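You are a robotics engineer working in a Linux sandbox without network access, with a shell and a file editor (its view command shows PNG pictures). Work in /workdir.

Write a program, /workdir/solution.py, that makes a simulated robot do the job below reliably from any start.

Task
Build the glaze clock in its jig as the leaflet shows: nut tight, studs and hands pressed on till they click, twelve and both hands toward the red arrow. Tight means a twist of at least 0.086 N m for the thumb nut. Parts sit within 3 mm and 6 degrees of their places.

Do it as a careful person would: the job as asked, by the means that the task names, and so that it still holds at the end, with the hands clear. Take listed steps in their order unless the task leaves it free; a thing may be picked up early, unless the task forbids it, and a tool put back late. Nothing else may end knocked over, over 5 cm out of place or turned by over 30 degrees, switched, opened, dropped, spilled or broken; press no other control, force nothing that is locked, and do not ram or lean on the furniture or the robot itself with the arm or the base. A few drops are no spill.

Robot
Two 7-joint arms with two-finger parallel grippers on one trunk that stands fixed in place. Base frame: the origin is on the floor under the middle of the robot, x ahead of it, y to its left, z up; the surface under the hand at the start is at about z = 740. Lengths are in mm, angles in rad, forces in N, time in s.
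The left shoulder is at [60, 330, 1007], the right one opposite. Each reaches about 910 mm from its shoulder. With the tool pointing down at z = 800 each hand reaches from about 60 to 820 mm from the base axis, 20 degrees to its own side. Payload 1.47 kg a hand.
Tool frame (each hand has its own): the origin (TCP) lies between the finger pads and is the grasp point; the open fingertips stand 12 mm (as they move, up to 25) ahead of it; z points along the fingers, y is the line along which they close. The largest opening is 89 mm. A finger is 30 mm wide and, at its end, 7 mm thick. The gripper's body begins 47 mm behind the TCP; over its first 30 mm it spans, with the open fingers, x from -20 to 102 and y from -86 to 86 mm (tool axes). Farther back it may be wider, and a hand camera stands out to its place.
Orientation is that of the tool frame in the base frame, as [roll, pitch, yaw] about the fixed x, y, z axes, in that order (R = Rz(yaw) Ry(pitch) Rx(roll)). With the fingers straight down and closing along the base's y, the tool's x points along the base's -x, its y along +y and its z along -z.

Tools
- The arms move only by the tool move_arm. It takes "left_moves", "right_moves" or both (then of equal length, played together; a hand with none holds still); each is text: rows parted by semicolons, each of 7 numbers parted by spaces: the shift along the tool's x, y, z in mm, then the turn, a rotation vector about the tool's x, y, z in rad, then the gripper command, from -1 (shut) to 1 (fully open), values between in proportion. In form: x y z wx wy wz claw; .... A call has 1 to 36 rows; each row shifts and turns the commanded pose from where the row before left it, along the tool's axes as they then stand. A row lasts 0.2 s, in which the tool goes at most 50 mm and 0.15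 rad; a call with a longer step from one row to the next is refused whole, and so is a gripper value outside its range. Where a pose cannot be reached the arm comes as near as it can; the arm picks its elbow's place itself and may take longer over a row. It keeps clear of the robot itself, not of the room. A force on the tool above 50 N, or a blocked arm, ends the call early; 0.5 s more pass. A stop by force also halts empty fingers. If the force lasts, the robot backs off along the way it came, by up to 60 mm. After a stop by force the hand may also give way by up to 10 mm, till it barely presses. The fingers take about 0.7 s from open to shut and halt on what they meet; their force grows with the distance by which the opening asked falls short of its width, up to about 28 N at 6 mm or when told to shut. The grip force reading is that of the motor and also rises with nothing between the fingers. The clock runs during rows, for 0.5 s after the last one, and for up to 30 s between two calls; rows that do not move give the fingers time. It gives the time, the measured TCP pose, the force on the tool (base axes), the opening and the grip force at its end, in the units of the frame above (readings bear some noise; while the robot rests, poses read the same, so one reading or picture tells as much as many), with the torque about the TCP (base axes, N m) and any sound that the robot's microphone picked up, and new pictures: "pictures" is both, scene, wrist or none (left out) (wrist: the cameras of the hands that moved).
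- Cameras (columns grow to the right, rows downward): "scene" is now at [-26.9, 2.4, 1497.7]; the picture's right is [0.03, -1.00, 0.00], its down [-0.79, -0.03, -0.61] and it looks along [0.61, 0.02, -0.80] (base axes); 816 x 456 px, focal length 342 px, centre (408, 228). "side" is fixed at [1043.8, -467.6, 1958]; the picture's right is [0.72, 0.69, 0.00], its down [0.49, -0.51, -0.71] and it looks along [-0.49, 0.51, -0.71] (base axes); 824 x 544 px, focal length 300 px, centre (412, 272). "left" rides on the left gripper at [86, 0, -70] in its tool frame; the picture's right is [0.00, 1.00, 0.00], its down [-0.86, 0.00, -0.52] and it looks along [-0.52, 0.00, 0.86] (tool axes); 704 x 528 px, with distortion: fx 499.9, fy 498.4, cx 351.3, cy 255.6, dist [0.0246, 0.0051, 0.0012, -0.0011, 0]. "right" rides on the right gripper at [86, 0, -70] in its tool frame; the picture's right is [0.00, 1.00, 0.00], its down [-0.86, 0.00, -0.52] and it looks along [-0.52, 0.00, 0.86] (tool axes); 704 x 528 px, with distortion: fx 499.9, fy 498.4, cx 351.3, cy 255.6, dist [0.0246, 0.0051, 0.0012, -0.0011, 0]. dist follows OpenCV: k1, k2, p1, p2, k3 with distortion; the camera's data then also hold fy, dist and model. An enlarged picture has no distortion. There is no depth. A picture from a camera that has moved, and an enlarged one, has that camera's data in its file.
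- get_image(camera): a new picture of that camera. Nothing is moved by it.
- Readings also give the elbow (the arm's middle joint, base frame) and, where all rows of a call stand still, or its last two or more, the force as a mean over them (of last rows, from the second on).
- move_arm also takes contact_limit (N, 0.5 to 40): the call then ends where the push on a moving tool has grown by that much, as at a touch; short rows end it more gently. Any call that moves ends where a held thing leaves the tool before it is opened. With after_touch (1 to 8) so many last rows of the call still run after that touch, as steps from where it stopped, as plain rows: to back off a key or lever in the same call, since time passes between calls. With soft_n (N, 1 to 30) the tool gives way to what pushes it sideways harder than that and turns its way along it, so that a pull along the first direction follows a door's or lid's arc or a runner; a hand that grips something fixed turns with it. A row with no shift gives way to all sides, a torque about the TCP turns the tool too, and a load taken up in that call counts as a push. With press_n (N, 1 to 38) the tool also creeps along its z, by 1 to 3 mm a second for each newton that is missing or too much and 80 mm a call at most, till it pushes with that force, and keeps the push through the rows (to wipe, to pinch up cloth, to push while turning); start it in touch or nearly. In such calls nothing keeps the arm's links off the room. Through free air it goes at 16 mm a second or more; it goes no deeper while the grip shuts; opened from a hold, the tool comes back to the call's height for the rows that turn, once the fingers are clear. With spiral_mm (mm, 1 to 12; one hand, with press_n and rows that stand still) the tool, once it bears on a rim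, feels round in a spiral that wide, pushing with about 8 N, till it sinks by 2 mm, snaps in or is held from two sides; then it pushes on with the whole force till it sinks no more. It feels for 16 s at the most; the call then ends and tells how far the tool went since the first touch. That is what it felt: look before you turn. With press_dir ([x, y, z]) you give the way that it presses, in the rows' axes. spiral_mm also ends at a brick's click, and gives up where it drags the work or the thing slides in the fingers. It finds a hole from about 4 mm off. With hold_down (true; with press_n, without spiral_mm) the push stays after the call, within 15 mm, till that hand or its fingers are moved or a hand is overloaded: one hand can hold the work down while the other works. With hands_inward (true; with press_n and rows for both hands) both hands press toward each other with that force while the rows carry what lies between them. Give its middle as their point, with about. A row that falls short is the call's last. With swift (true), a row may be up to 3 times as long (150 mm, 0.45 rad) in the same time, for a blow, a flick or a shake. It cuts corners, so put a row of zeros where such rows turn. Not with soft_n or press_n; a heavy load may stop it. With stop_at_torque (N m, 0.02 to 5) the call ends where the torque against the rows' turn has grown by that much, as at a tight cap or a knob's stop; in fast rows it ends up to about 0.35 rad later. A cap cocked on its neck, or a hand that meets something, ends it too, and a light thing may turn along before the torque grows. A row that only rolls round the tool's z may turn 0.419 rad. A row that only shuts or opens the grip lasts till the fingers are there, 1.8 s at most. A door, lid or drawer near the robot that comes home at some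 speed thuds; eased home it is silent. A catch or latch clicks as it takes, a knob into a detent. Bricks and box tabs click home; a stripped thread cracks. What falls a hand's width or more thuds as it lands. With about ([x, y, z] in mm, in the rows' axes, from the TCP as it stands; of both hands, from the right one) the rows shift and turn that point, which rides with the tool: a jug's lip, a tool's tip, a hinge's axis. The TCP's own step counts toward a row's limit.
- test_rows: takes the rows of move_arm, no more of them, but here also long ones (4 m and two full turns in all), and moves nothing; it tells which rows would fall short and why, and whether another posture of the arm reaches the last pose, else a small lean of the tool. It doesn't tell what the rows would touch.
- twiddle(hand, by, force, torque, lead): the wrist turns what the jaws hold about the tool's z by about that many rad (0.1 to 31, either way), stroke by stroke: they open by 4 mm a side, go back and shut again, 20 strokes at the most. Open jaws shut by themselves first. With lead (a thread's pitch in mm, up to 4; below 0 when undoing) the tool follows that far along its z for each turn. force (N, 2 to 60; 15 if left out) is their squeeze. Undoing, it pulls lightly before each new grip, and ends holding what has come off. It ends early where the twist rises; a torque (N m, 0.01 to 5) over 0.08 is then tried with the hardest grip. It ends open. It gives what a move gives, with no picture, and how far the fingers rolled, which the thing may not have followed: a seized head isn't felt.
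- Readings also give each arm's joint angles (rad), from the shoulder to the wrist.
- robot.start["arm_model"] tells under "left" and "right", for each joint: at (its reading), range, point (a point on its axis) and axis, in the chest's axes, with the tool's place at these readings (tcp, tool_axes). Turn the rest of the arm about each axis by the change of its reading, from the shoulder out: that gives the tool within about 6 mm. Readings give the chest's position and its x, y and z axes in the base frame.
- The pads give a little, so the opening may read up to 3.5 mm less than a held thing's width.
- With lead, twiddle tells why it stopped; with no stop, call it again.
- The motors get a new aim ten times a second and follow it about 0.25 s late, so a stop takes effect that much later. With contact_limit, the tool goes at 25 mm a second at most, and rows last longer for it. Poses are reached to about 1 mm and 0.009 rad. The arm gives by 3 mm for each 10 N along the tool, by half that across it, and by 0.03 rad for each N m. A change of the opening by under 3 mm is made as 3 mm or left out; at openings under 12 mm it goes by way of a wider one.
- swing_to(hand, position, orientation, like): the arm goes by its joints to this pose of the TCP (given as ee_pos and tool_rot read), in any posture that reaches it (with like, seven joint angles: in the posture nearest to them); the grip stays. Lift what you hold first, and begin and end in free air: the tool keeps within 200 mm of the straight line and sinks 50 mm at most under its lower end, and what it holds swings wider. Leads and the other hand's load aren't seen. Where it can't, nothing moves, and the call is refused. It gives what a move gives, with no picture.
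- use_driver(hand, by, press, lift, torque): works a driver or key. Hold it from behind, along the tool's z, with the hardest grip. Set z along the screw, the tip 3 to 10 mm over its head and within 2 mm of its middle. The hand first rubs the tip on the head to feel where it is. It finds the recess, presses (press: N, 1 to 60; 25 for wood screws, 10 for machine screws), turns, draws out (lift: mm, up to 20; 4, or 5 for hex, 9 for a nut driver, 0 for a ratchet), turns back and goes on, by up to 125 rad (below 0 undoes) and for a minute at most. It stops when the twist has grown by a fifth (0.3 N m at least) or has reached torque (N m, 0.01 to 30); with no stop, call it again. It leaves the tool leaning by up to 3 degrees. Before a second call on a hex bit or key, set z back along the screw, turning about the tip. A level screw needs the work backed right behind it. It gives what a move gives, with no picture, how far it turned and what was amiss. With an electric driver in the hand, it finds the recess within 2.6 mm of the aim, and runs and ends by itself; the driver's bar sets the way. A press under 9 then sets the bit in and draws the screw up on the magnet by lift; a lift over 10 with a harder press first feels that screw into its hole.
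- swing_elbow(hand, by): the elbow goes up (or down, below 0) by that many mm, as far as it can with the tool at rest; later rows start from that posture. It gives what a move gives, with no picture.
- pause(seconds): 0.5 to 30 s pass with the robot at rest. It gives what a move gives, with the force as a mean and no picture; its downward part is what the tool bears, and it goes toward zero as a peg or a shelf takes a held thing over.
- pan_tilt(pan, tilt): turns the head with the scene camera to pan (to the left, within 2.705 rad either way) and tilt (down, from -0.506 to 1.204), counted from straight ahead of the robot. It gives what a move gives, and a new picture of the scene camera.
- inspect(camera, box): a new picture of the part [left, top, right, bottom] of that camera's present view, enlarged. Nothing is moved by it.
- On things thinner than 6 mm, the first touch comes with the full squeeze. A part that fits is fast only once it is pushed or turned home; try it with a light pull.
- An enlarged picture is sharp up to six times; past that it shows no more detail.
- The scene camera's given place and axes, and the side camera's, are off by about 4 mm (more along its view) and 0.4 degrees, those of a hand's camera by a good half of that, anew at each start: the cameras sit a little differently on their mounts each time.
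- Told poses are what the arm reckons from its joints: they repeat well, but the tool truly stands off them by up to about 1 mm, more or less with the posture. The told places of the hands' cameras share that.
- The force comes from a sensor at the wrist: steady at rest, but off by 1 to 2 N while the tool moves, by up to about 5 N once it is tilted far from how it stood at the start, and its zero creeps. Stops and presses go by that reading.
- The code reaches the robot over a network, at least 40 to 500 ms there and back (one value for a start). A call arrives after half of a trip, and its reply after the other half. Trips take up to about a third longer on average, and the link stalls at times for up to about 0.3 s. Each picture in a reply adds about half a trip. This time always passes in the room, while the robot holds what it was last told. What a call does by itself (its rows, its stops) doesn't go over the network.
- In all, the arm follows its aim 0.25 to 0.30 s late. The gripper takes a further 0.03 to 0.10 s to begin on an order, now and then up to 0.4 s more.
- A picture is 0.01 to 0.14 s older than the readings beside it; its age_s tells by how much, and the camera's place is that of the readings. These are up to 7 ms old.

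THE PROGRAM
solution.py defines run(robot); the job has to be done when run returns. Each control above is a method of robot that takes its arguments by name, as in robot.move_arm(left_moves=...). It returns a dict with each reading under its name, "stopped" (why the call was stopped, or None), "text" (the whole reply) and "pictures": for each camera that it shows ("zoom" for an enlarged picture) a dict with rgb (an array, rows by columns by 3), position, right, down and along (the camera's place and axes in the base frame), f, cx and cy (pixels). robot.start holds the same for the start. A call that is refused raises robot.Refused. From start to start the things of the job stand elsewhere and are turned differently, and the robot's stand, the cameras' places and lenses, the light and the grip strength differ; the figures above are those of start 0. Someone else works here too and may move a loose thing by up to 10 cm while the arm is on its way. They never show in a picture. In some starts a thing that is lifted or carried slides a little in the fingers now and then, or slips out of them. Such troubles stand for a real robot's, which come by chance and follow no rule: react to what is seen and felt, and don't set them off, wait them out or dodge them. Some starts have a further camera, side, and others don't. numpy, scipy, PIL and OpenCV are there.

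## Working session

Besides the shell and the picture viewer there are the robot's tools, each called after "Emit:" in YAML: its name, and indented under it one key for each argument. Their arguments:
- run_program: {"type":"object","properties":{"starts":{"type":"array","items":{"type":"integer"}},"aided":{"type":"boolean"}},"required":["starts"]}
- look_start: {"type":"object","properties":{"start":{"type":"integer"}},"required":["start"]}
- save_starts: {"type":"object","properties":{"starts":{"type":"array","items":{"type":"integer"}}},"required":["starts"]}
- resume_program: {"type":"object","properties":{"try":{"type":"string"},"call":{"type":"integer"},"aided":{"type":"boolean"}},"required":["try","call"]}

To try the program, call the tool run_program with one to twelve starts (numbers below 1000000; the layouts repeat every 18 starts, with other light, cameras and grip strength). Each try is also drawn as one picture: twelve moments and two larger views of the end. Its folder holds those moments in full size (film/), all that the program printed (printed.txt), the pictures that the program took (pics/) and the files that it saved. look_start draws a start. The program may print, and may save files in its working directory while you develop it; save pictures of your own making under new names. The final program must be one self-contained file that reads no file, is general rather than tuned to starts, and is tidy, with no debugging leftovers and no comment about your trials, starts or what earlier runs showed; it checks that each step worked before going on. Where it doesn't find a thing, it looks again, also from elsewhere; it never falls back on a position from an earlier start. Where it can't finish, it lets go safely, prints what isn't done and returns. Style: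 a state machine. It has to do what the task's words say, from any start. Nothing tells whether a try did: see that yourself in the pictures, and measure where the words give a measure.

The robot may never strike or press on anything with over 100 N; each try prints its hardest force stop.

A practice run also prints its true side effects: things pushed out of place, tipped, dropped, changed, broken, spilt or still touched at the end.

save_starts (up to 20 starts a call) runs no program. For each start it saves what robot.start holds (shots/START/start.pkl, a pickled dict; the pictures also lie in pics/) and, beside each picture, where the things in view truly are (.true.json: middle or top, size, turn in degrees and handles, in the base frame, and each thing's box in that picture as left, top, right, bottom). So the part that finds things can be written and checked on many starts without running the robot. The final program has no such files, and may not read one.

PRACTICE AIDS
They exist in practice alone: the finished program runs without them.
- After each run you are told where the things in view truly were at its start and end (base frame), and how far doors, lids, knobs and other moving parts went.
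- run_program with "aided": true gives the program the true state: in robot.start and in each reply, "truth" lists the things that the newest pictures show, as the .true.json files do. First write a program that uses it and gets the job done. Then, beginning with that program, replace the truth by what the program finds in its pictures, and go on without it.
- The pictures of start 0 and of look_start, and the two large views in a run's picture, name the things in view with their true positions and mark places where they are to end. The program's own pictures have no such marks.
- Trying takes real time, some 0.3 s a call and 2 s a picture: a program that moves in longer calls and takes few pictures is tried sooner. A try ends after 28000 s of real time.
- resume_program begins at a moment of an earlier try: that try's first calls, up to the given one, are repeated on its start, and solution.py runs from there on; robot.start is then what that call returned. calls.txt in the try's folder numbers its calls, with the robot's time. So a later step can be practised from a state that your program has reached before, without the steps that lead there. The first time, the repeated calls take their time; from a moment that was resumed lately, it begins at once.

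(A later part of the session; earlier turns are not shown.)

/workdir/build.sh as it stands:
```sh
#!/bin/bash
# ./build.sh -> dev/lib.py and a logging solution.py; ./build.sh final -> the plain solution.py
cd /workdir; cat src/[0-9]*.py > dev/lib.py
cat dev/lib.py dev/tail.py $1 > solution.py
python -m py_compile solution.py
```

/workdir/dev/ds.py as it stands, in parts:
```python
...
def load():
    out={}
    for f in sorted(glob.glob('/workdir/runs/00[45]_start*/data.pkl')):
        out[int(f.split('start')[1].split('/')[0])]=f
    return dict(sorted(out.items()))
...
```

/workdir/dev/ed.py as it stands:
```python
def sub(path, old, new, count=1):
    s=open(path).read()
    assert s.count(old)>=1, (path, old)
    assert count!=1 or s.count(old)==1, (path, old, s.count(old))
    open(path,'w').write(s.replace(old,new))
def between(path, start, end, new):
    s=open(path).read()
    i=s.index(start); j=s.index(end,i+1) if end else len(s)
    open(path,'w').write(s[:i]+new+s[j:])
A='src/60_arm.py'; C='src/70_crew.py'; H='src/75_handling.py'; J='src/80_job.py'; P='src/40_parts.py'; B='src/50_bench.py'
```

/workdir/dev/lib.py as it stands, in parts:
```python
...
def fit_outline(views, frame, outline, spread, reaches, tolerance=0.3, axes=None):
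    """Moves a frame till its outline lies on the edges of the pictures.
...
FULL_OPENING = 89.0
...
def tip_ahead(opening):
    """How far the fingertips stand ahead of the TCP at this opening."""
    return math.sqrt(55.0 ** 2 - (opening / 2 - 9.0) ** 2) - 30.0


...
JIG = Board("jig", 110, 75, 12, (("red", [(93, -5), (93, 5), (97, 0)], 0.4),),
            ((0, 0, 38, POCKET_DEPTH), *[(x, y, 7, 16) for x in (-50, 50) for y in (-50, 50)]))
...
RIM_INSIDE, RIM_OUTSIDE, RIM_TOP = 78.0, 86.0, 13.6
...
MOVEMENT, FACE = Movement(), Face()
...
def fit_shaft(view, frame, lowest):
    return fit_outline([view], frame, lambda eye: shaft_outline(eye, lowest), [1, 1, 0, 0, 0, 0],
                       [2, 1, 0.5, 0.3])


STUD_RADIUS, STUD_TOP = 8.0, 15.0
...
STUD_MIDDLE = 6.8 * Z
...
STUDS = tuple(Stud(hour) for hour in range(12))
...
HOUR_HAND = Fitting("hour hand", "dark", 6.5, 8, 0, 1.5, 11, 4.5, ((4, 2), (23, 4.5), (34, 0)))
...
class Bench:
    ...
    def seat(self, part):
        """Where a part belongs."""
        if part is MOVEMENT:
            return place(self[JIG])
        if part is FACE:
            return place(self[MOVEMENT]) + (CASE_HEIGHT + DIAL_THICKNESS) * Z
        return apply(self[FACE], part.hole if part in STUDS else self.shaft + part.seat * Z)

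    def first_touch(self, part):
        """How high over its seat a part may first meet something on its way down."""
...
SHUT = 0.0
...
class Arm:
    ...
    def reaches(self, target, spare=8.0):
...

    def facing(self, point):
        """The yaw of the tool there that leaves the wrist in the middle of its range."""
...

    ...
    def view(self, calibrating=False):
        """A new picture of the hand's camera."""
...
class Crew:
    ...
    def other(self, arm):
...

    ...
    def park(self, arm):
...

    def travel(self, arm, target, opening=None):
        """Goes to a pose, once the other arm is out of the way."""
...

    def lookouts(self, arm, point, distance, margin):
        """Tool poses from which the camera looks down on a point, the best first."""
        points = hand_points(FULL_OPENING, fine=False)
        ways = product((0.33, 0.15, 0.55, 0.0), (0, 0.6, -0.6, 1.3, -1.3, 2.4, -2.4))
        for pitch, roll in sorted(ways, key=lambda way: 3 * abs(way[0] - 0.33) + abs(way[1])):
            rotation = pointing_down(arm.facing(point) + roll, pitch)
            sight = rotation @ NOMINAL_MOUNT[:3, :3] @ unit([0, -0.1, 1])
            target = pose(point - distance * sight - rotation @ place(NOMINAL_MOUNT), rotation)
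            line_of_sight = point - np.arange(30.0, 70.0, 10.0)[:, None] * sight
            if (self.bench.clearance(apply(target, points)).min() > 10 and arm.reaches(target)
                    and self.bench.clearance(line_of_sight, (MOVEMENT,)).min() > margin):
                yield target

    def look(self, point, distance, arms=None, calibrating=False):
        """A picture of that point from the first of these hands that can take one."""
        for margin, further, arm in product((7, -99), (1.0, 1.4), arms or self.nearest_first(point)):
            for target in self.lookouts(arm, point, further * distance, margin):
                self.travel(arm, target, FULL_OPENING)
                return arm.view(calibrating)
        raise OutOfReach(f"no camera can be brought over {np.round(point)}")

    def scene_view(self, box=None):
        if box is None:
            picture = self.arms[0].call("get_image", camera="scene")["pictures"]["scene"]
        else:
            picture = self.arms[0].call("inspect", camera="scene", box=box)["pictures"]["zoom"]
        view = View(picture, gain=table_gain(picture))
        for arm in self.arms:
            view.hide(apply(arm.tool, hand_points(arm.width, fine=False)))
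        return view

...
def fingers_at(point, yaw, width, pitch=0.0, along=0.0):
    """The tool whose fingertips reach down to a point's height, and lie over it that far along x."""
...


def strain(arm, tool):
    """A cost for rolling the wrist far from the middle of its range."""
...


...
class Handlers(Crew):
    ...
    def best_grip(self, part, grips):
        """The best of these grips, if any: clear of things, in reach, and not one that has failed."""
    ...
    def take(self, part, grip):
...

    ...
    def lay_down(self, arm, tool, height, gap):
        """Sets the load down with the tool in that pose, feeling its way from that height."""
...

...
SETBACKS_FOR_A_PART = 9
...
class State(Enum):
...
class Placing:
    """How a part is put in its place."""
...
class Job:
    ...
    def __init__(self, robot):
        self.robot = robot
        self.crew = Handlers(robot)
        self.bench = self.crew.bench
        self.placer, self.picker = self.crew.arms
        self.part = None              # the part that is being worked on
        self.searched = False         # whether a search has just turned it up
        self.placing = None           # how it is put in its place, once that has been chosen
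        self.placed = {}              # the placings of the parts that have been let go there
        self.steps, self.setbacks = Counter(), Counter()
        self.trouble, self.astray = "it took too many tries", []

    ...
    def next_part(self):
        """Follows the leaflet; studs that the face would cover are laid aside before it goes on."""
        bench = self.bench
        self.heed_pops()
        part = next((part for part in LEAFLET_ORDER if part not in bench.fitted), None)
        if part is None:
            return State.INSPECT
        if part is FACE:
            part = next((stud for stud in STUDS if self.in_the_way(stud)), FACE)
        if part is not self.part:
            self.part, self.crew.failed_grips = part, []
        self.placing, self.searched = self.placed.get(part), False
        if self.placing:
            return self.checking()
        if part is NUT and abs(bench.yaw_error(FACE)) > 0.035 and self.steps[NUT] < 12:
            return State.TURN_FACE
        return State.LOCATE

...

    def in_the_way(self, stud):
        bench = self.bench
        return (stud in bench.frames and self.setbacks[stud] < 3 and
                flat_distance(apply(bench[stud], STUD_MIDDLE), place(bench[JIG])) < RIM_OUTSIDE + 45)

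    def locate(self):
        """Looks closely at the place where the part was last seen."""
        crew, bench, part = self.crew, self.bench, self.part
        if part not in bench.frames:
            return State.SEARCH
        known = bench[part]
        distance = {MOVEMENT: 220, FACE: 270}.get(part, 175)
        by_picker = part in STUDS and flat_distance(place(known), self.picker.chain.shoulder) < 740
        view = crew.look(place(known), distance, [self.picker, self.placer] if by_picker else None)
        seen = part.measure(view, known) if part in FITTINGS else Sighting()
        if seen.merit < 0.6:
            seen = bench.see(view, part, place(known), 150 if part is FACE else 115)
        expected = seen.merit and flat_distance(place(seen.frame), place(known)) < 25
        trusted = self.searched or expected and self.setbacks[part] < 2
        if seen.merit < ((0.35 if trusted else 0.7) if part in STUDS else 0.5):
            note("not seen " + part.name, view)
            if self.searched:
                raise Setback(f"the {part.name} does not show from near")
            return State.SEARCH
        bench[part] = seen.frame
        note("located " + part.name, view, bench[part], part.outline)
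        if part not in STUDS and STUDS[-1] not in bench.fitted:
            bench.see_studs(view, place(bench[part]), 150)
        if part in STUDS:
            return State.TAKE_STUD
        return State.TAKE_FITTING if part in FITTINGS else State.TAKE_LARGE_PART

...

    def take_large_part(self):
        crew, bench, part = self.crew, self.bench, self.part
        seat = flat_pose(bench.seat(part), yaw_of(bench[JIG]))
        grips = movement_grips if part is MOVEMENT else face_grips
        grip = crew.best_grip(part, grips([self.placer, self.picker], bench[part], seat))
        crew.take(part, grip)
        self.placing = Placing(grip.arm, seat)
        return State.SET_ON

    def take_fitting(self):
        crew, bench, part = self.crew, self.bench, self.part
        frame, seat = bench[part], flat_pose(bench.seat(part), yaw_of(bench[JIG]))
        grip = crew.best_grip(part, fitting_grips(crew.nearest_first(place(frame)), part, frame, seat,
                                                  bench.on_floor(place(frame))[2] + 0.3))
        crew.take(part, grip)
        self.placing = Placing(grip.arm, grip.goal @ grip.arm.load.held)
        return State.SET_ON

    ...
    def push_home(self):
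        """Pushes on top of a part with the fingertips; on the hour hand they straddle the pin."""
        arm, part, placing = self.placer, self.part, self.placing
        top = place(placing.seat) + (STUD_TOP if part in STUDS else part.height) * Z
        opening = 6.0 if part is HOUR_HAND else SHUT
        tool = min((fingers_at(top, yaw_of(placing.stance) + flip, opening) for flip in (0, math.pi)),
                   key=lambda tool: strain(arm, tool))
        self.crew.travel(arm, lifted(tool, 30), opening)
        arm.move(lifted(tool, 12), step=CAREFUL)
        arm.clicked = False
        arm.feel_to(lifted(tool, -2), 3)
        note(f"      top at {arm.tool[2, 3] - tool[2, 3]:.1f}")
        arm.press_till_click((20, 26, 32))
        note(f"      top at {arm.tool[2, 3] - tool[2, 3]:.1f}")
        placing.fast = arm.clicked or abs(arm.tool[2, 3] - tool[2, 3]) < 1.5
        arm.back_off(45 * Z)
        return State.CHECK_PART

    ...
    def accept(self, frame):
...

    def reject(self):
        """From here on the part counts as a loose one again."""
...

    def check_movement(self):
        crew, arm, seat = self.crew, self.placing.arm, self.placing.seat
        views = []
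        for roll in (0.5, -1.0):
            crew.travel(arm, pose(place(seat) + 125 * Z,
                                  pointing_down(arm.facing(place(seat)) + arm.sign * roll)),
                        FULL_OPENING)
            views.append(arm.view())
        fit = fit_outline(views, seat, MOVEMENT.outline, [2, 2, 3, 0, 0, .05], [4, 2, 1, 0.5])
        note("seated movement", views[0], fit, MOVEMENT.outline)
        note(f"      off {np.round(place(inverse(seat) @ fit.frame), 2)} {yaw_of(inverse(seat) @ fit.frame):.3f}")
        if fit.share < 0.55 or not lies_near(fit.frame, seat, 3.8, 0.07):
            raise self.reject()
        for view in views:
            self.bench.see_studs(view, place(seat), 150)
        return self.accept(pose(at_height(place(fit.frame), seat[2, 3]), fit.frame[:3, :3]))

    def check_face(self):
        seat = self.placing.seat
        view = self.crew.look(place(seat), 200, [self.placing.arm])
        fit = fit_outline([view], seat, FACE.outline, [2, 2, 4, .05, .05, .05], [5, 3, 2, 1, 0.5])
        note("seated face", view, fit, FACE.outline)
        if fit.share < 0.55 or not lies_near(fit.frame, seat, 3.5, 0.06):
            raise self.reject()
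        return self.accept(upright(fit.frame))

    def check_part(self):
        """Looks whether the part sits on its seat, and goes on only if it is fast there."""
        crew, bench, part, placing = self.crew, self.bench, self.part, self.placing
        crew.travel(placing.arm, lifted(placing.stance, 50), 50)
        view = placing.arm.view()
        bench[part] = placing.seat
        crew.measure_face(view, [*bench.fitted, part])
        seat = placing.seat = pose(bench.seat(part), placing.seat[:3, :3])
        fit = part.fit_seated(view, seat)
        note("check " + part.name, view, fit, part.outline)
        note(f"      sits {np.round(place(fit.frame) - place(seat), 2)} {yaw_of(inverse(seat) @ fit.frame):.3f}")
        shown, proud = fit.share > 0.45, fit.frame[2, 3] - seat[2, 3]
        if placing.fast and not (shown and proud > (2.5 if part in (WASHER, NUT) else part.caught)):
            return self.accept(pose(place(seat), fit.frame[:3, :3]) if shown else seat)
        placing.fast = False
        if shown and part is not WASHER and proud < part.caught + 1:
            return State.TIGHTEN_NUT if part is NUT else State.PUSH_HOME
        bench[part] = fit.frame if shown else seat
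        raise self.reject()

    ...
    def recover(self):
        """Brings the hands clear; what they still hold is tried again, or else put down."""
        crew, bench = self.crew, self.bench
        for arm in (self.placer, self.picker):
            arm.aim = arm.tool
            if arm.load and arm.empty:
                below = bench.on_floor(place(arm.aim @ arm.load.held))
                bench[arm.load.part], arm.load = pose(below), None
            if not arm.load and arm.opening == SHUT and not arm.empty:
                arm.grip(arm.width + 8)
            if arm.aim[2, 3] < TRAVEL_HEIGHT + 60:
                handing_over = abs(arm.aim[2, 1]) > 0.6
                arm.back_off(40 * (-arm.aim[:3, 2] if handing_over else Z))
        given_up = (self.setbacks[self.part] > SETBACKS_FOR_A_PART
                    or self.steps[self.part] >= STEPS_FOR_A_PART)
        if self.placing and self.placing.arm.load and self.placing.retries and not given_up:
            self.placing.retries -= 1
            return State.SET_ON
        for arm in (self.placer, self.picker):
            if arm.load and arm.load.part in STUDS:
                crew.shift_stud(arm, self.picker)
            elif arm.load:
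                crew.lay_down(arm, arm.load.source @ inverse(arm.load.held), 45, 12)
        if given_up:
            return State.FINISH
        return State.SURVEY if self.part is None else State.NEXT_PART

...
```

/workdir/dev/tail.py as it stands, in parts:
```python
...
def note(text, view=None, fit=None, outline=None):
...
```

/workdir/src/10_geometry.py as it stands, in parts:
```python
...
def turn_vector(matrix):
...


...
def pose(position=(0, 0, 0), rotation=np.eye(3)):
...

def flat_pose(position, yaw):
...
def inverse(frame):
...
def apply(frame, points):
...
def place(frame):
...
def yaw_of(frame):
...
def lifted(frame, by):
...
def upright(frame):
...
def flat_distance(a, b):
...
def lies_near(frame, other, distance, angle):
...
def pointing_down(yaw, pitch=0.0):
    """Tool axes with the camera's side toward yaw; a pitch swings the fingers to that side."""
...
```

```bash
cd /workdir && cat src/10_geometry.py src/20_views.py; cat dev/sum.py
```

```text
# --------------------------------------------------------------------------
# Geometry
# --------------------------------------------------------------------------

X, Y, Z = np.eye(3)


def unit(v):
    v = np.asarray(v, float)
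    return v / np.maximum(np.linalg.norm(v, axis=-1, keepdims=True), 1e-12)


def wrap(angle):
    return (angle + math.pi) % math.tau - math.pi


def turn(vector):
    """The rotation matrix of a rotation vector."""
    return cv2.Rodrigues(np.asarray(vector, float))[0]


def turn_vector(matrix):
    return Rotation.from_matrix(matrix).as_rotvec()


def turn_onto(a, b):
    """The least rotation that takes direction a to direction b."""
    axis = np.cross(a, b)
    return turn(unit(axis) * math.atan2(np.linalg.norm(axis), np.dot(a, b)))


def angle_between(a, b):
    return math.acos(np.clip(unit(a) @ unit(b), -1, 1))


def heading(v):
    return math.atan2(v[1], v[0])


def toward(angle):
    return np.array([math.cos(angle), math.sin(angle), 0.0])


def pose(position=(0, 0, 0), rotation=np.eye(3)):
    matrix = np.eye(4)
    matrix[:3, :3], matrix[:3, 3] = rotation, position
    return matrix


def flat_pose(position, yaw):
    return pose(position, turn(yaw * Z))


def inverse(frame):
    return pose(-frame[:3, :3].T @ frame[:3, 3], frame[:3, :3].T)


def apply(frame, points):
    return np.asarray(points, float) @ frame[:3, :3].T + frame[:3, 3]


def place(frame):
    return frame[:3, 3].copy()


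def yaw_of(frame):
    return heading(frame[:3, 0])


def shifted(frame, by):
    return pose(frame[:3, 3] + by, frame[:3, :3])


def lifted(frame, by):
    return shifted(frame, by * Z)


def upright(frame):
    return flat_pose(place(frame), yaw_of(frame))


def flat_distance(a, b):
    return math.hypot(a[0] - b[0], a[1] - b[1])


def lies_near(frame, other, distance, angle):
    off = inverse(other) @ frame
    return np.linalg.norm(place(off)) < distance and np.linalg.norm(turn_vector(off[:3, :3])) < angle


def pointing_down(yaw, pitch=0.0):
    """Tool axes with the camera's side toward yaw; a pitch swings the fingers to that side."""
    return turn(yaw * Z) @ np.diag([1.0, -1.0, -1.0]) @ turn(pitch * Y)


def grid(half_x, half_y, step):
    spans = [np.linspace(-half, half, int(2 * half / step) + 2) for half in (half_x, half_y)]
    return np.stack(np.meshgrid(*spans), -1).reshape(-1, 2)


def border(half_x, half_y, step):
    points = grid(half_x, half_y, step)
    return points[(np.abs(points) > np.array([half_x, half_y]) - 0.1).any(1)]


def at_height(points, z):
    points = np.asarray(points, float)[..., :2]
    return np.concatenate([points, np.full_like(points[..., :1], z)], -1)


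def ring(radius, count, centre=(0, 0, 0)):
    angle = (np.arange(count) + 0.5) * math.tau / count
    return np.asarray(centre, float) + radius * np.c_[np.cos(angle), np.sin(angle), 0 * angle]


def turned_points(profile, count=32):
    """Points on a turned part whose profile lists (radius, height)."""
    return np.concatenate([ring(radius, count, height * Z) for radius, height in profile])


@dataclass
class Solid:
    """A prism with rounded corners along the z of its frame; a cylinder is one, too."""
    frame: np.ndarray
    half_x: float
    half_y: float
    corner: float
    low: float
    high: float
    bore: float = -math.inf

    def distance(self, points):
        local = apply(inverse(self.frame), points)
        x = np.abs(local[..., 0]) - self.half_x + self.corner
        y = np.abs(local[..., 1]) - self.half_y + self.corner
        across = (np.hypot(np.maximum(x, 0), np.maximum(y, 0))
                  + np.minimum(np.maximum(x, y), 0) - self.corner)
        across = np.maximum(across, self.bore - np.hypot(local[..., 0], local[..., 1]))
        along = np.maximum(local[..., 2] - self.high, self.low - local[..., 2])
        return (np.hypot(np.maximum(across, 0), np.maximum(along, 0))
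                + np.minimum(np.maximum(across, along), 0))

    def hull(self, margin=0.0):
        x, y = self.half_x - self.corner, self.half_y - self.corner
        centres = {(i * x, j * y, z) for i in (-1, 1) for j in (-1, 1) for z in (self.low, self.high)}
        return apply(self.frame, np.concatenate([ring(self.corner + margin, 16, centre)
                                                 for centre in sorted(centres)]))


def cylinder(frame, radius, low, high, bore=-math.inf):
    return Solid(frame, radius, radius, radius, low, high, bore)



# --------------------------------------------------------------------------
# Pictures, and fitting outlines to them
# --------------------------------------------------------------------------

def told_camera(picture):
    axes = np.array([picture["right"], picture["down"], picture["along"]], float).T
    return pose(picture["position"], Rotation.from_matrix(axes).as_matrix())


class View:
    """A picture with its camera, its white balance, and the solids known to hide parts of it."""

    def __init__(self, picture, camera=None, gain=1.0):
        self.rgb = np.ascontiguousarray(picture["rgb"], np.uint8)
        self.smooth = cv2.GaussianBlur(self.rgb.astype(np.float32), (0, 0), 1.0)
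        self.camera = told_camera(picture) if camera is None else camera
        self.gain = gain
        self.focal = np.array([picture["f"], picture.get("fy", picture["f"])], float)
        self.centre = np.array([picture["cx"], picture["cy"]], float)
        self.lens = np.array(picture.get("dist", np.zeros(5)), float)
        self.size = np.array(self.rgb.shape[1::-1])
        self.clear = np.zeros(self.rgb.shape[:2], np.uint8)
        self.clear[3:-3, 3:-3] = 1

    def project(self, points):
        local = apply(inverse(self.camera), points)
        plane = np.clip(local[..., :2] / np.maximum(local[..., 2:], 1.0), -4, 4)
        return self._bend(plane) * self.focal + self.centre

    def _bend(self, plane):
        if not self.lens.any():
            return plane
        k1, k2, p1, p2, k3 = self.lens
        x, y = plane[..., 0], plane[..., 1]
        r2 = x * x + y * y
        gain = 1 + r2 * (k1 + r2 * (k2 + r2 * k3))
        return np.stack([x * gain + 2 * p1 * x * y + p2 * (r2 + 2 * x * x),
                         y * gain + p1 * (r2 + 2 * y * y) + 2 * p2 * x * y], -1)

    def ray(self, pixels):
        bent = (np.asarray(pixels, float) - self.centre) / self.focal
        plane = bent
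        for _ in range(4):
            plane = plane + bent - self._bend(plane)
        return np.concatenate([plane, np.ones_like(plane[..., :1])], -1) @ self.camera[:3, :3].T

    def poses_from(self, points, pixels):
        """The poses of a thing that bring these three points of it to these pixels."""
        rays = self.ray(pixels) @ self.camera[:3, :3]
        _, turns, shifts = cv2.solveP3P(points, rays[:, :2].copy(), np.eye(3), None,
                                        cv2.SOLVEPNP_AP3P)
        return [self.camera @ pose(shift[:, 0], turn(vector))
                for vector, shift in zip(turns, shifts) if np.isfinite(shift).all()]

    def slide(self, points, z):
        """Moves points along their lines of sight to that height."""
        eye = place(self.camera)
        rays = np.asarray(points, float) - eye
        return eye + rays * ((z - eye[2]) / rays[..., 2:])

    def scale(self, point):
        """Pixels to a millimetre at that point."""
        return self.focal[0] / max(apply(inverse(self.camera), point)[2], 1.0)

    def hide(self, points):
        """Marks the pixels behind the convex hull of these points as not to be used."""
        hull = cv2.convexHull(np.clip(self.project(points), -9999, 9999).astype(np.int32))
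        cv2.fillConvexPoly(self.clear, hull, 0)

    def less(self, solids):
        """A copy of this view in which these solids hide what lies behind them."""
        view = copy.copy(self)
        view.clear = self.clear.copy()
        for solid in solids:
            view.hide(solid.hull(1.0))
        return view

    def shows(self, pixels):
        return self.sample(pixels, self.clear) > 0

    def sample(self, pixels, image=None):
        """Interpolates the smoothed picture, or another of its size, at these pixels."""
        image = self.smooth if image is None else image
        flat = (pixels.reshape(-1, 2) - 0.5).astype(np.float32)
        count = len(flat)
        grid = np.concatenate([flat, np.zeros((1024 - count % 1024, 2), np.float32)])
        values = cv2.remap(image, grid.reshape(-1, 1024, 2), None, cv2.INTER_LINEAR,
                           borderMode=cv2.BORDER_REPLICATE)
        return values.reshape(len(grid), -1)[:count].reshape(pixels.shape[:-1] + image.shape[2:])

    def balanced(self, pixels):
        """The true colours at these pixels; what is burnt out counts as white."""
        raw = self.sample(pixels)
        burnt = np.clip((raw.min(-1, keepdims=True) - 212) / 30, 0, 1)
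        colours = raw * self.gain
        return (1 - burnt) * colours + burnt * raw * np.max(self.gain)

    def colours(self, points):
        return self.balanced(self.project(points))


def line(start, end, count):
    """An outline is a pair of arrays: its points, and its direction at each."""
    start, end = np.array(start, float), np.array(end, float)
    return np.linspace(start, end, count), np.tile(unit(end - start), (count, 1))


def circle(centre, radius, count=24):
    return ring(radius, count, centre), np.cross(Z, ring(1, count))


def joined(outlines):
    return tuple(np.concatenate(part) for part in zip(*outlines))


def chosen(outline, keep):
    return outline[0][keep], outline[1][keep]


def hull_outline(eye, points, spacing):
    """The silhouette of the convex hull of these points, in even steps."""
    sight = unit(points.mean(0) - eye)
    across = unit(np.cross(sight, Z if abs(sight[2]) < 0.9 else X))
    local = (points - eye) @ np.c_[across, np.cross(sight, across), sight]
    flat = local[:, :2] / local[:, 2:] * local[:, 2].mean()
    order = cv2.convexHull(np.float32(flat), returnPoints=False)[:, 0]
    order = np.append(order, order[0])
    run = np.r_[0, np.cumsum(np.linalg.norm(np.diff(flat[order], axis=0), axis=1))]
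    stops = np.arange(spacing / 2, run[-1], spacing)

    def at(distances):
        return np.stack([np.interp(distances, run, points[order, i]) for i in range(3)], 1)

    return at(stops), unit(at(stops + 0.2) - at(stops - 0.2))


def behind(points, eye, radius, low, high):
    """Which points an upright cylinder about the origin hides from the eye."""
    steps = np.linspace(0.3, 2 * radius + high - low, 24)[:, None]
    probes = points[:, None] + unit(eye - points)[:, None] * steps
    return np.any((np.hypot(probes[..., 0], probes[..., 1]) < radius)
                  & (probes[..., 2] > low) & (probes[..., 2] < high), 1)


def outline_pixels(view, frame, outline):
    """Where an outline falls in the picture, and the unit normals to it there."""
    points, directions = outline
    pixels = view.project(apply(frame, points))
    along = unit(view.project(apply(frame, points + 0.05 * directions)) - pixels)
    return pixels, np.c_[along[:, 1], -along[:, 0]]


def find_edges(view, pixels, normals, reach):
    """Offsets along the normals to the nearest strong change of colour, and its strength."""
    step = 0.5
    offsets = np.arange(-reach - 1.5, reach + 1.6, step)
    profile = view.sample(pixels[:, None] + offsets[None, :, None] * normals[:, None])
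    change = np.linalg.norm(profile[:, 4:] - profile[:, :-4], axis=2)
    offsets = offsets[2:-2]
    peak = (change[:, 1:-1] >= change[:, :-2]) & (change[:, 1:-1] > change[:, 2:])
    merit = np.sqrt(change[:, 1:-1]) * peak * np.exp(-0.5 * (offsets[1:-1] / reach) ** 2)
    best, rows = merit.argmax(1) + 1, np.arange(len(pixels))
    before, top, after = change[rows, best - 1], change[rows, best], change[rows, best + 1]
    fine = 0.5 * (before - after) / np.minimum(before - 2 * top + after, -1e-6)
    return offsets[best] + step * np.clip(fine, -1, 1), top * (merit.max(1) > 0)


@dataclass
class Fit:
    frame: np.ndarray
    share: float          # the part of the outline in view that lies on edges
    seen: int             # the number of outline points in view
    closeness: float = 0.0        # like share, but each point counts less the further off it lies


def best_fit(fits):
    return max(fits, key=lambda fit: fit.share, default=Fit(None, 0.0, 0))


def nudged(frame, change, axes):
    return pose(place(frame) + axes @ change[:3], turn(axes @ change[3:]) @ frame[:3, :3])


def edge_equations(view, frame, outline, reach, free, axes):
    """For each outline point in view: mm to its edge, their rates of change, trust, pixel size."""
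    outline = outline(apply(inverse(frame), place(view.camera)))
    pixels, normals = outline_pixels(view, frame, outline)
    keep = view.shows(pixels)
    if keep.sum() < 3:
        return np.zeros(0), np.zeros((0, len(free))), np.zeros(0), np.zeros(0)
    points, pixels, normals = outline[0][keep], pixels[keep], normals[keep]
    scale = view.scale(apply(frame, points.mean(0)))
    offsets, strength = find_edges(view, pixels, normals, max(reach * scale, 1.5))
    slopes = [np.sum(normals * (view.project(apply(nudged(frame, step, axes), points)) - pixels), 1)
              for step in 1e-4 * np.eye(6)[free]]
    return (offsets / scale, np.stack(slopes, 1) / (1e-4 * scale),
            np.clip((strength - 3) / 10, 0, 1), np.full(len(points), 1 / scale))


def fit_outline(views, frame, outline, spread, reaches, tolerance=0.3, axes=None):
    """Moves a frame till its outline lies on the edges of the pictures.

    outline(eye) gives the outline in the frame's own axes, spread the doubt about its three
    shifts and three turns along these or other axes (0 fixes one), and reaches how far to
    search in each round.
    """
    axes = frame[:3, :3] if axes is None else axes
    spread = np.array(spread, float)
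    free = np.flatnonzero(spread > 0)
    prior = 1 / spread[free] ** 2
    total = np.zeros(6)
    fit = Fit(frame, 0.0, 0)
    for reach in reaches:
        offsets, slopes, trust, pixel = joined(
            [edge_equations(view, fit.frame, outline, reach, free, axes) for view in views])
        if len(offsets) < 8:
            return Fit(frame, 0.0, len(offsets))
        noise = np.maximum(0.25 * reach, 0.5 * pixel)
        change = np.zeros(len(free))
        for width in (4.0, 2.5, 1.5, 1.0, 1.0):
            miss = (offsets - slopes @ change) / (width * noise)
            weight = trust / (1 + miss ** 2) ** 2 / noise ** 2 * min(1.0, 40 / len(offsets))
            change = np.linalg.solve(slopes.T @ (slopes * weight[:, None]) + np.diag(prior),
                                     slopes.T @ (weight * offsets) - prior * total[free])
        total[free] += change
        miss = np.abs(offsets - slopes @ change) / np.maximum(tolerance, pixel) + (trust <= 0.3)
        fit = Fit(nudged(frame, total, axes), float(np.mean(miss < 1)), len(offsets),
                  float(np.mean(np.maximum(1 - miss, 0))))
    return fit

"""Short digest of run logs: python dev/sum.py 009"""
import sys, glob, re
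for d in sorted(glob.glob(f'/workdir/runs/{sys.argv[1]}_*')):
    L=open(d+'/log.txt').read().split('\n'); state=''; out=[]; t=''
    states=[l for l in L if l.startswith('== ')]
    for i,l in enumerate(L):
        if l.startswith('== '): state=l[3:]
        m=re.match(r'\s+(\d+\.\d) [lr] ',l)
        if m: t=m.group(1)
        if l.startswith('!!'): out.append(f'  L{i+1} t{t} {state}: {l[3:110]}')
        if l.startswith('== ') and l.split()[1] in ('SEARCH','PUSH_HOME','TURN_FACE'): out.append(f'  L{i+1} t{t} {state}')
        if 'Traceback' in l or 'Error' in l: out.append(f'  L{i+1} {l[:150]}')
        if 'heard' in l and 'snap' not in l: out.append(f'  L{i+1} t{t} {state}: {l[l.index("heard"):][:60]}')
        if 'left the' in l and not l.startswith('!!'): out.append(f'  L{i+1} t{t} {state}: {l[-90:]}')
    yaws=[float(l.split()[-1]) for l in L if 'face shift' in l]
    rubs=sum("'press_n': 5" in l for l in L)
    fin=[l.strip()[4:] for l in L if l.strip().startswith('yaw ')]
    print(d[14:], f't={t} shifts={sum("TAKE_STUD" in s for s in states)-sum("HAND_OVER" in s for s in states)} rubs={rubs} faceyaw={yaws[:1]}..{yaws[-1:]} hands={fin}')
    print('\n'.join(out[:int(sys.argv[2]) if len(sys.argv)>2 else 14])) if out else None
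```

```bash
cd /workdir && cat > /tmp/e1.py <<'EOF'
import sys; sys.path.insert(0,'dev')
from ed import *
# E: the shaft has to stand through the face
between(J,'    def check_movement(self):','        fit = fit_outline(views, seat, MOVEMENT.outline', '''    def check_movement(self):
        crew, arm, seat = self.crew, self.placing.arm, self.placing.seat
        views = [crew.look_aslant(arm, place(seat), roll) for roll in (0.5, -1.0)]
''')
between(J,'    def check_face(self):','    def check_part(self):','''    def check_face(self):
        """It has to lie level in its place, with the shaft standing through it."""
        crew, arm, seat = self.crew, self.placing.arm, self.placing.seat
        views = [crew.look(place(seat), 200, [arm]), crew.look_aslant(arm, place(seat), 0)]
        fit = fit_outline(views, seat, FACE.outline, [2, 2, 4, .05, .05, .05], [5, 3, 2, 1, 0.5])
        note("seated face", views[1], fit, FACE.outline)
        note(f"      off {np.round(place(inverse(seat) @ fit.frame), 2)} {np.round(turn_vector((inverse(seat) @ fit.frame)[:3, :3]), 3)} shaft {fit_shaft(views[1], upright(fit.frame), 0).share:.2f}")
        if fit.share < 0.55 or not lies_near(fit.frame, seat, 3.5, 0.06):
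            raise self.reject()
        if fit_shaft(views[1], upright(fit.frame), 0).share < 0.35:
            self.bench.fitted.remove(MOVEMENT)
            raise self.reject()
        return self.accept(upright(fit.frame))

''')
sub(C,'''    def scene_view(self, box=None):''','''    def look_aslant(self, arm, point, roll):
        """A picture from an upright hand over that point, which shows the shaft from the side."""
        self.travel(arm, pose(point + 125 * Z, pointing_down(arm.facing(point) + arm.sign * roll)),
                    FULL_OPENING)
        return arm.view()

    def scene_view(self, box=None):''')
sub(J,'''        """Follows the leaflet; studs that the face would cover are laid aside before it goes on."""''','''        """Follows the leaflet, but first lays aside what is in the way of a large part."""''')
sub(J,'''        if part is FACE:
            part = next((stud for stud in STUDS if self.in_the_way(stud)), FACE)
''','''        if part is FACE:
            part = next((stud for stud in STUDS if self.in_the_way(stud)), FACE)
        elif part is MOVEMENT and self.in_the_way(FACE):
            part = FACE
''')
between(J,'    def in_the_way(self, stud):','    def locate(self):','''    def in_the_way(self, part):
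        """Whether the face lies over the jig's pocket, or a stud where the face would cover it."""
        bench = self.bench
        if part not in bench.frames:
            return False
        if part is FACE:
            return flat_distance(place(bench[FACE]), place(bench[JIG])) < RIM_OUTSIDE + 30
        return (self.setbacks[part] < 3 and
                flat_distance(apply(bench[part], STUD_MIDDLE), place(bench[JIG])) < RIM_OUTSIDE + 45)

''')
between(J,'    def take_large_part(self):','    def take_fitting(self):','''    def take_large_part(self):
        """A face that is taken before its turn goes back to where it first lay."""
        crew, bench, part = self.crew, self.bench, self.part
        early = part is FACE and MOVEMENT not in bench.fitted
        seat = self.first_places[FACE] if early else flat_pose(bench.seat(part), yaw_of(bench[JIG]))
        self.first_places.setdefault(part, bench[part])
        grips = movement_grips if part is MOVEMENT else face_grips
        grip = crew.best_grip(part, grips([self.placer, self.picker], bench[part], seat))
        crew.take(part, grip)
        if early:
            crew.lay_down(grip.arm, seat @ inverse(grip.arm.load.held), 45, 12)
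            return State.NEXT_PART
        self.placing = Placing(grip.arm, seat)
        return State.SET_ON

''')
sub(J,'''        self.steps, self.setbacks = Counter(), Counter()
''','''        self.first_places = {}        # where the large parts lay when they were first taken
        self.steps, self.setbacks = Counter(), Counter()
''')
# F
sub(J,'''        arm, part, placing = self.placer, self.part, self.placing
        top = place(placing.seat) + (STUD_TOP if part in STUDS else part.height) * Z
        opening = 6.0 if part is HOUR_HAND else SHUT
        tool = min((fingers_at(top, yaw_of(placing.stance) + flip, opening) for flip in (0, math.pi)),
                   key=lambda tool: strain(arm, tool))
''','''        part, placing = self.part, self.placing
        top = place(placing.seat) + (STUD_TOP if part in STUDS else part.height) * Z
        opening = 6.0 if part is HOUR_HAND else SHUT
        arm, tool = self.placer, min((fingers_at(top, yaw_of(placing.stance) + flip, opening)
                                      for flip in (0, math.pi)),
                                     key=lambda tool: strain(self.placer, tool))
        if not arm.reaches(lifted(tool, 30)):
            arm, rotation = placing.arm, placing.stance[:3, :3]
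            tool = pose(top - tip_ahead(opening) * rotation[:, 2], rotation)
''')
# viewpoints
sub(C,'''    def lookouts(self, arm, point, distance, margin):''','''    def lookouts(self, arm, point, distance, margin, side):''')
sub(C,'''sorted(ways, key=lambda way: 3 * abs(way[0] - 0.33) + abs(way[1])):''','''sorted(ways, key=lambda way: 3 * abs(way[0] - best_pitch) + abs(way[1] - side)):''')
sub(C,'''        ways = product((0.33, 0.15, 0.55, 0.0), (0, 0.6, -0.6, 1.3, -1.3, 2.4, -2.4))
''','''        ways = product((0.33, 0.15, 0.55, 0.0), (0, 0.6, -0.6, 1.3, -1.3, 2.4, -2.4))
        best_pitch = 0.0 if side else 0.33
''')
sub(C,'''    def look(self, point, distance, arms=None, calibrating=False):
        """A picture of that point from the first of these hands that can take one."""''','''    def look(self, point, distance, arms=None, side=0.0, calibrating=False):
        """A picture of that point from the first of these hands that can take one.

        With side, the camera goes that far round the point and looks aslant.
        """''')
sub(C,'self.lookouts(arm, point, further * distance, margin):','self.lookouts(arm, point, further * distance, margin, side):')
sub(J,'''        view = crew.look(place(known), distance, [self.picker, self.placer] if by_picker else None)
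''','''        view = crew.look(place(known), distance, [self.picker, self.placer] if by_picker else None,
                         side=(0, 0, 1.3, -1.3)[self.setbacks[part] % 4] * (part in STUDS))
''')
sub(J,'''        given_up = (self.setbacks[self.part] > SETBACKS_FOR_A_PART''','''        for arm in (self.placer, self.picker):
            if arm.twisted and not arm.load and not crew.other(arm).load:
                crew.park(arm)
        given_up = (self.setbacks[self.part] > SETBACKS_FOR_A_PART''')
EOF
python /tmp/e1.py && ./build.sh && echo ok
```

```text
ok
```

```bash
cd /workdir && cat > /tmp/e2.py <<'EOF'
import sys; sys.path.insert(0,'dev')
from ed import *
sub(J,'''        early = part is FACE and MOVEMENT not in bench.fitted
        seat = self.first_places[FACE] if early else flat_pose(bench.seat(part), yaw_of(bench[JIG]))
        self.first_places.setdefault(part, bench[part])
''','''        first_place = self.first_places.setdefault(part, bench[part])
        early = part is FACE and MOVEMENT not in bench.fitted
        seat = first_place if early else flat_pose(bench.seat(part), yaw_of(bench[JIG]))
''')
EOF
python /tmp/e2.py && ./build.sh && echo ok
```

```text
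ok
```

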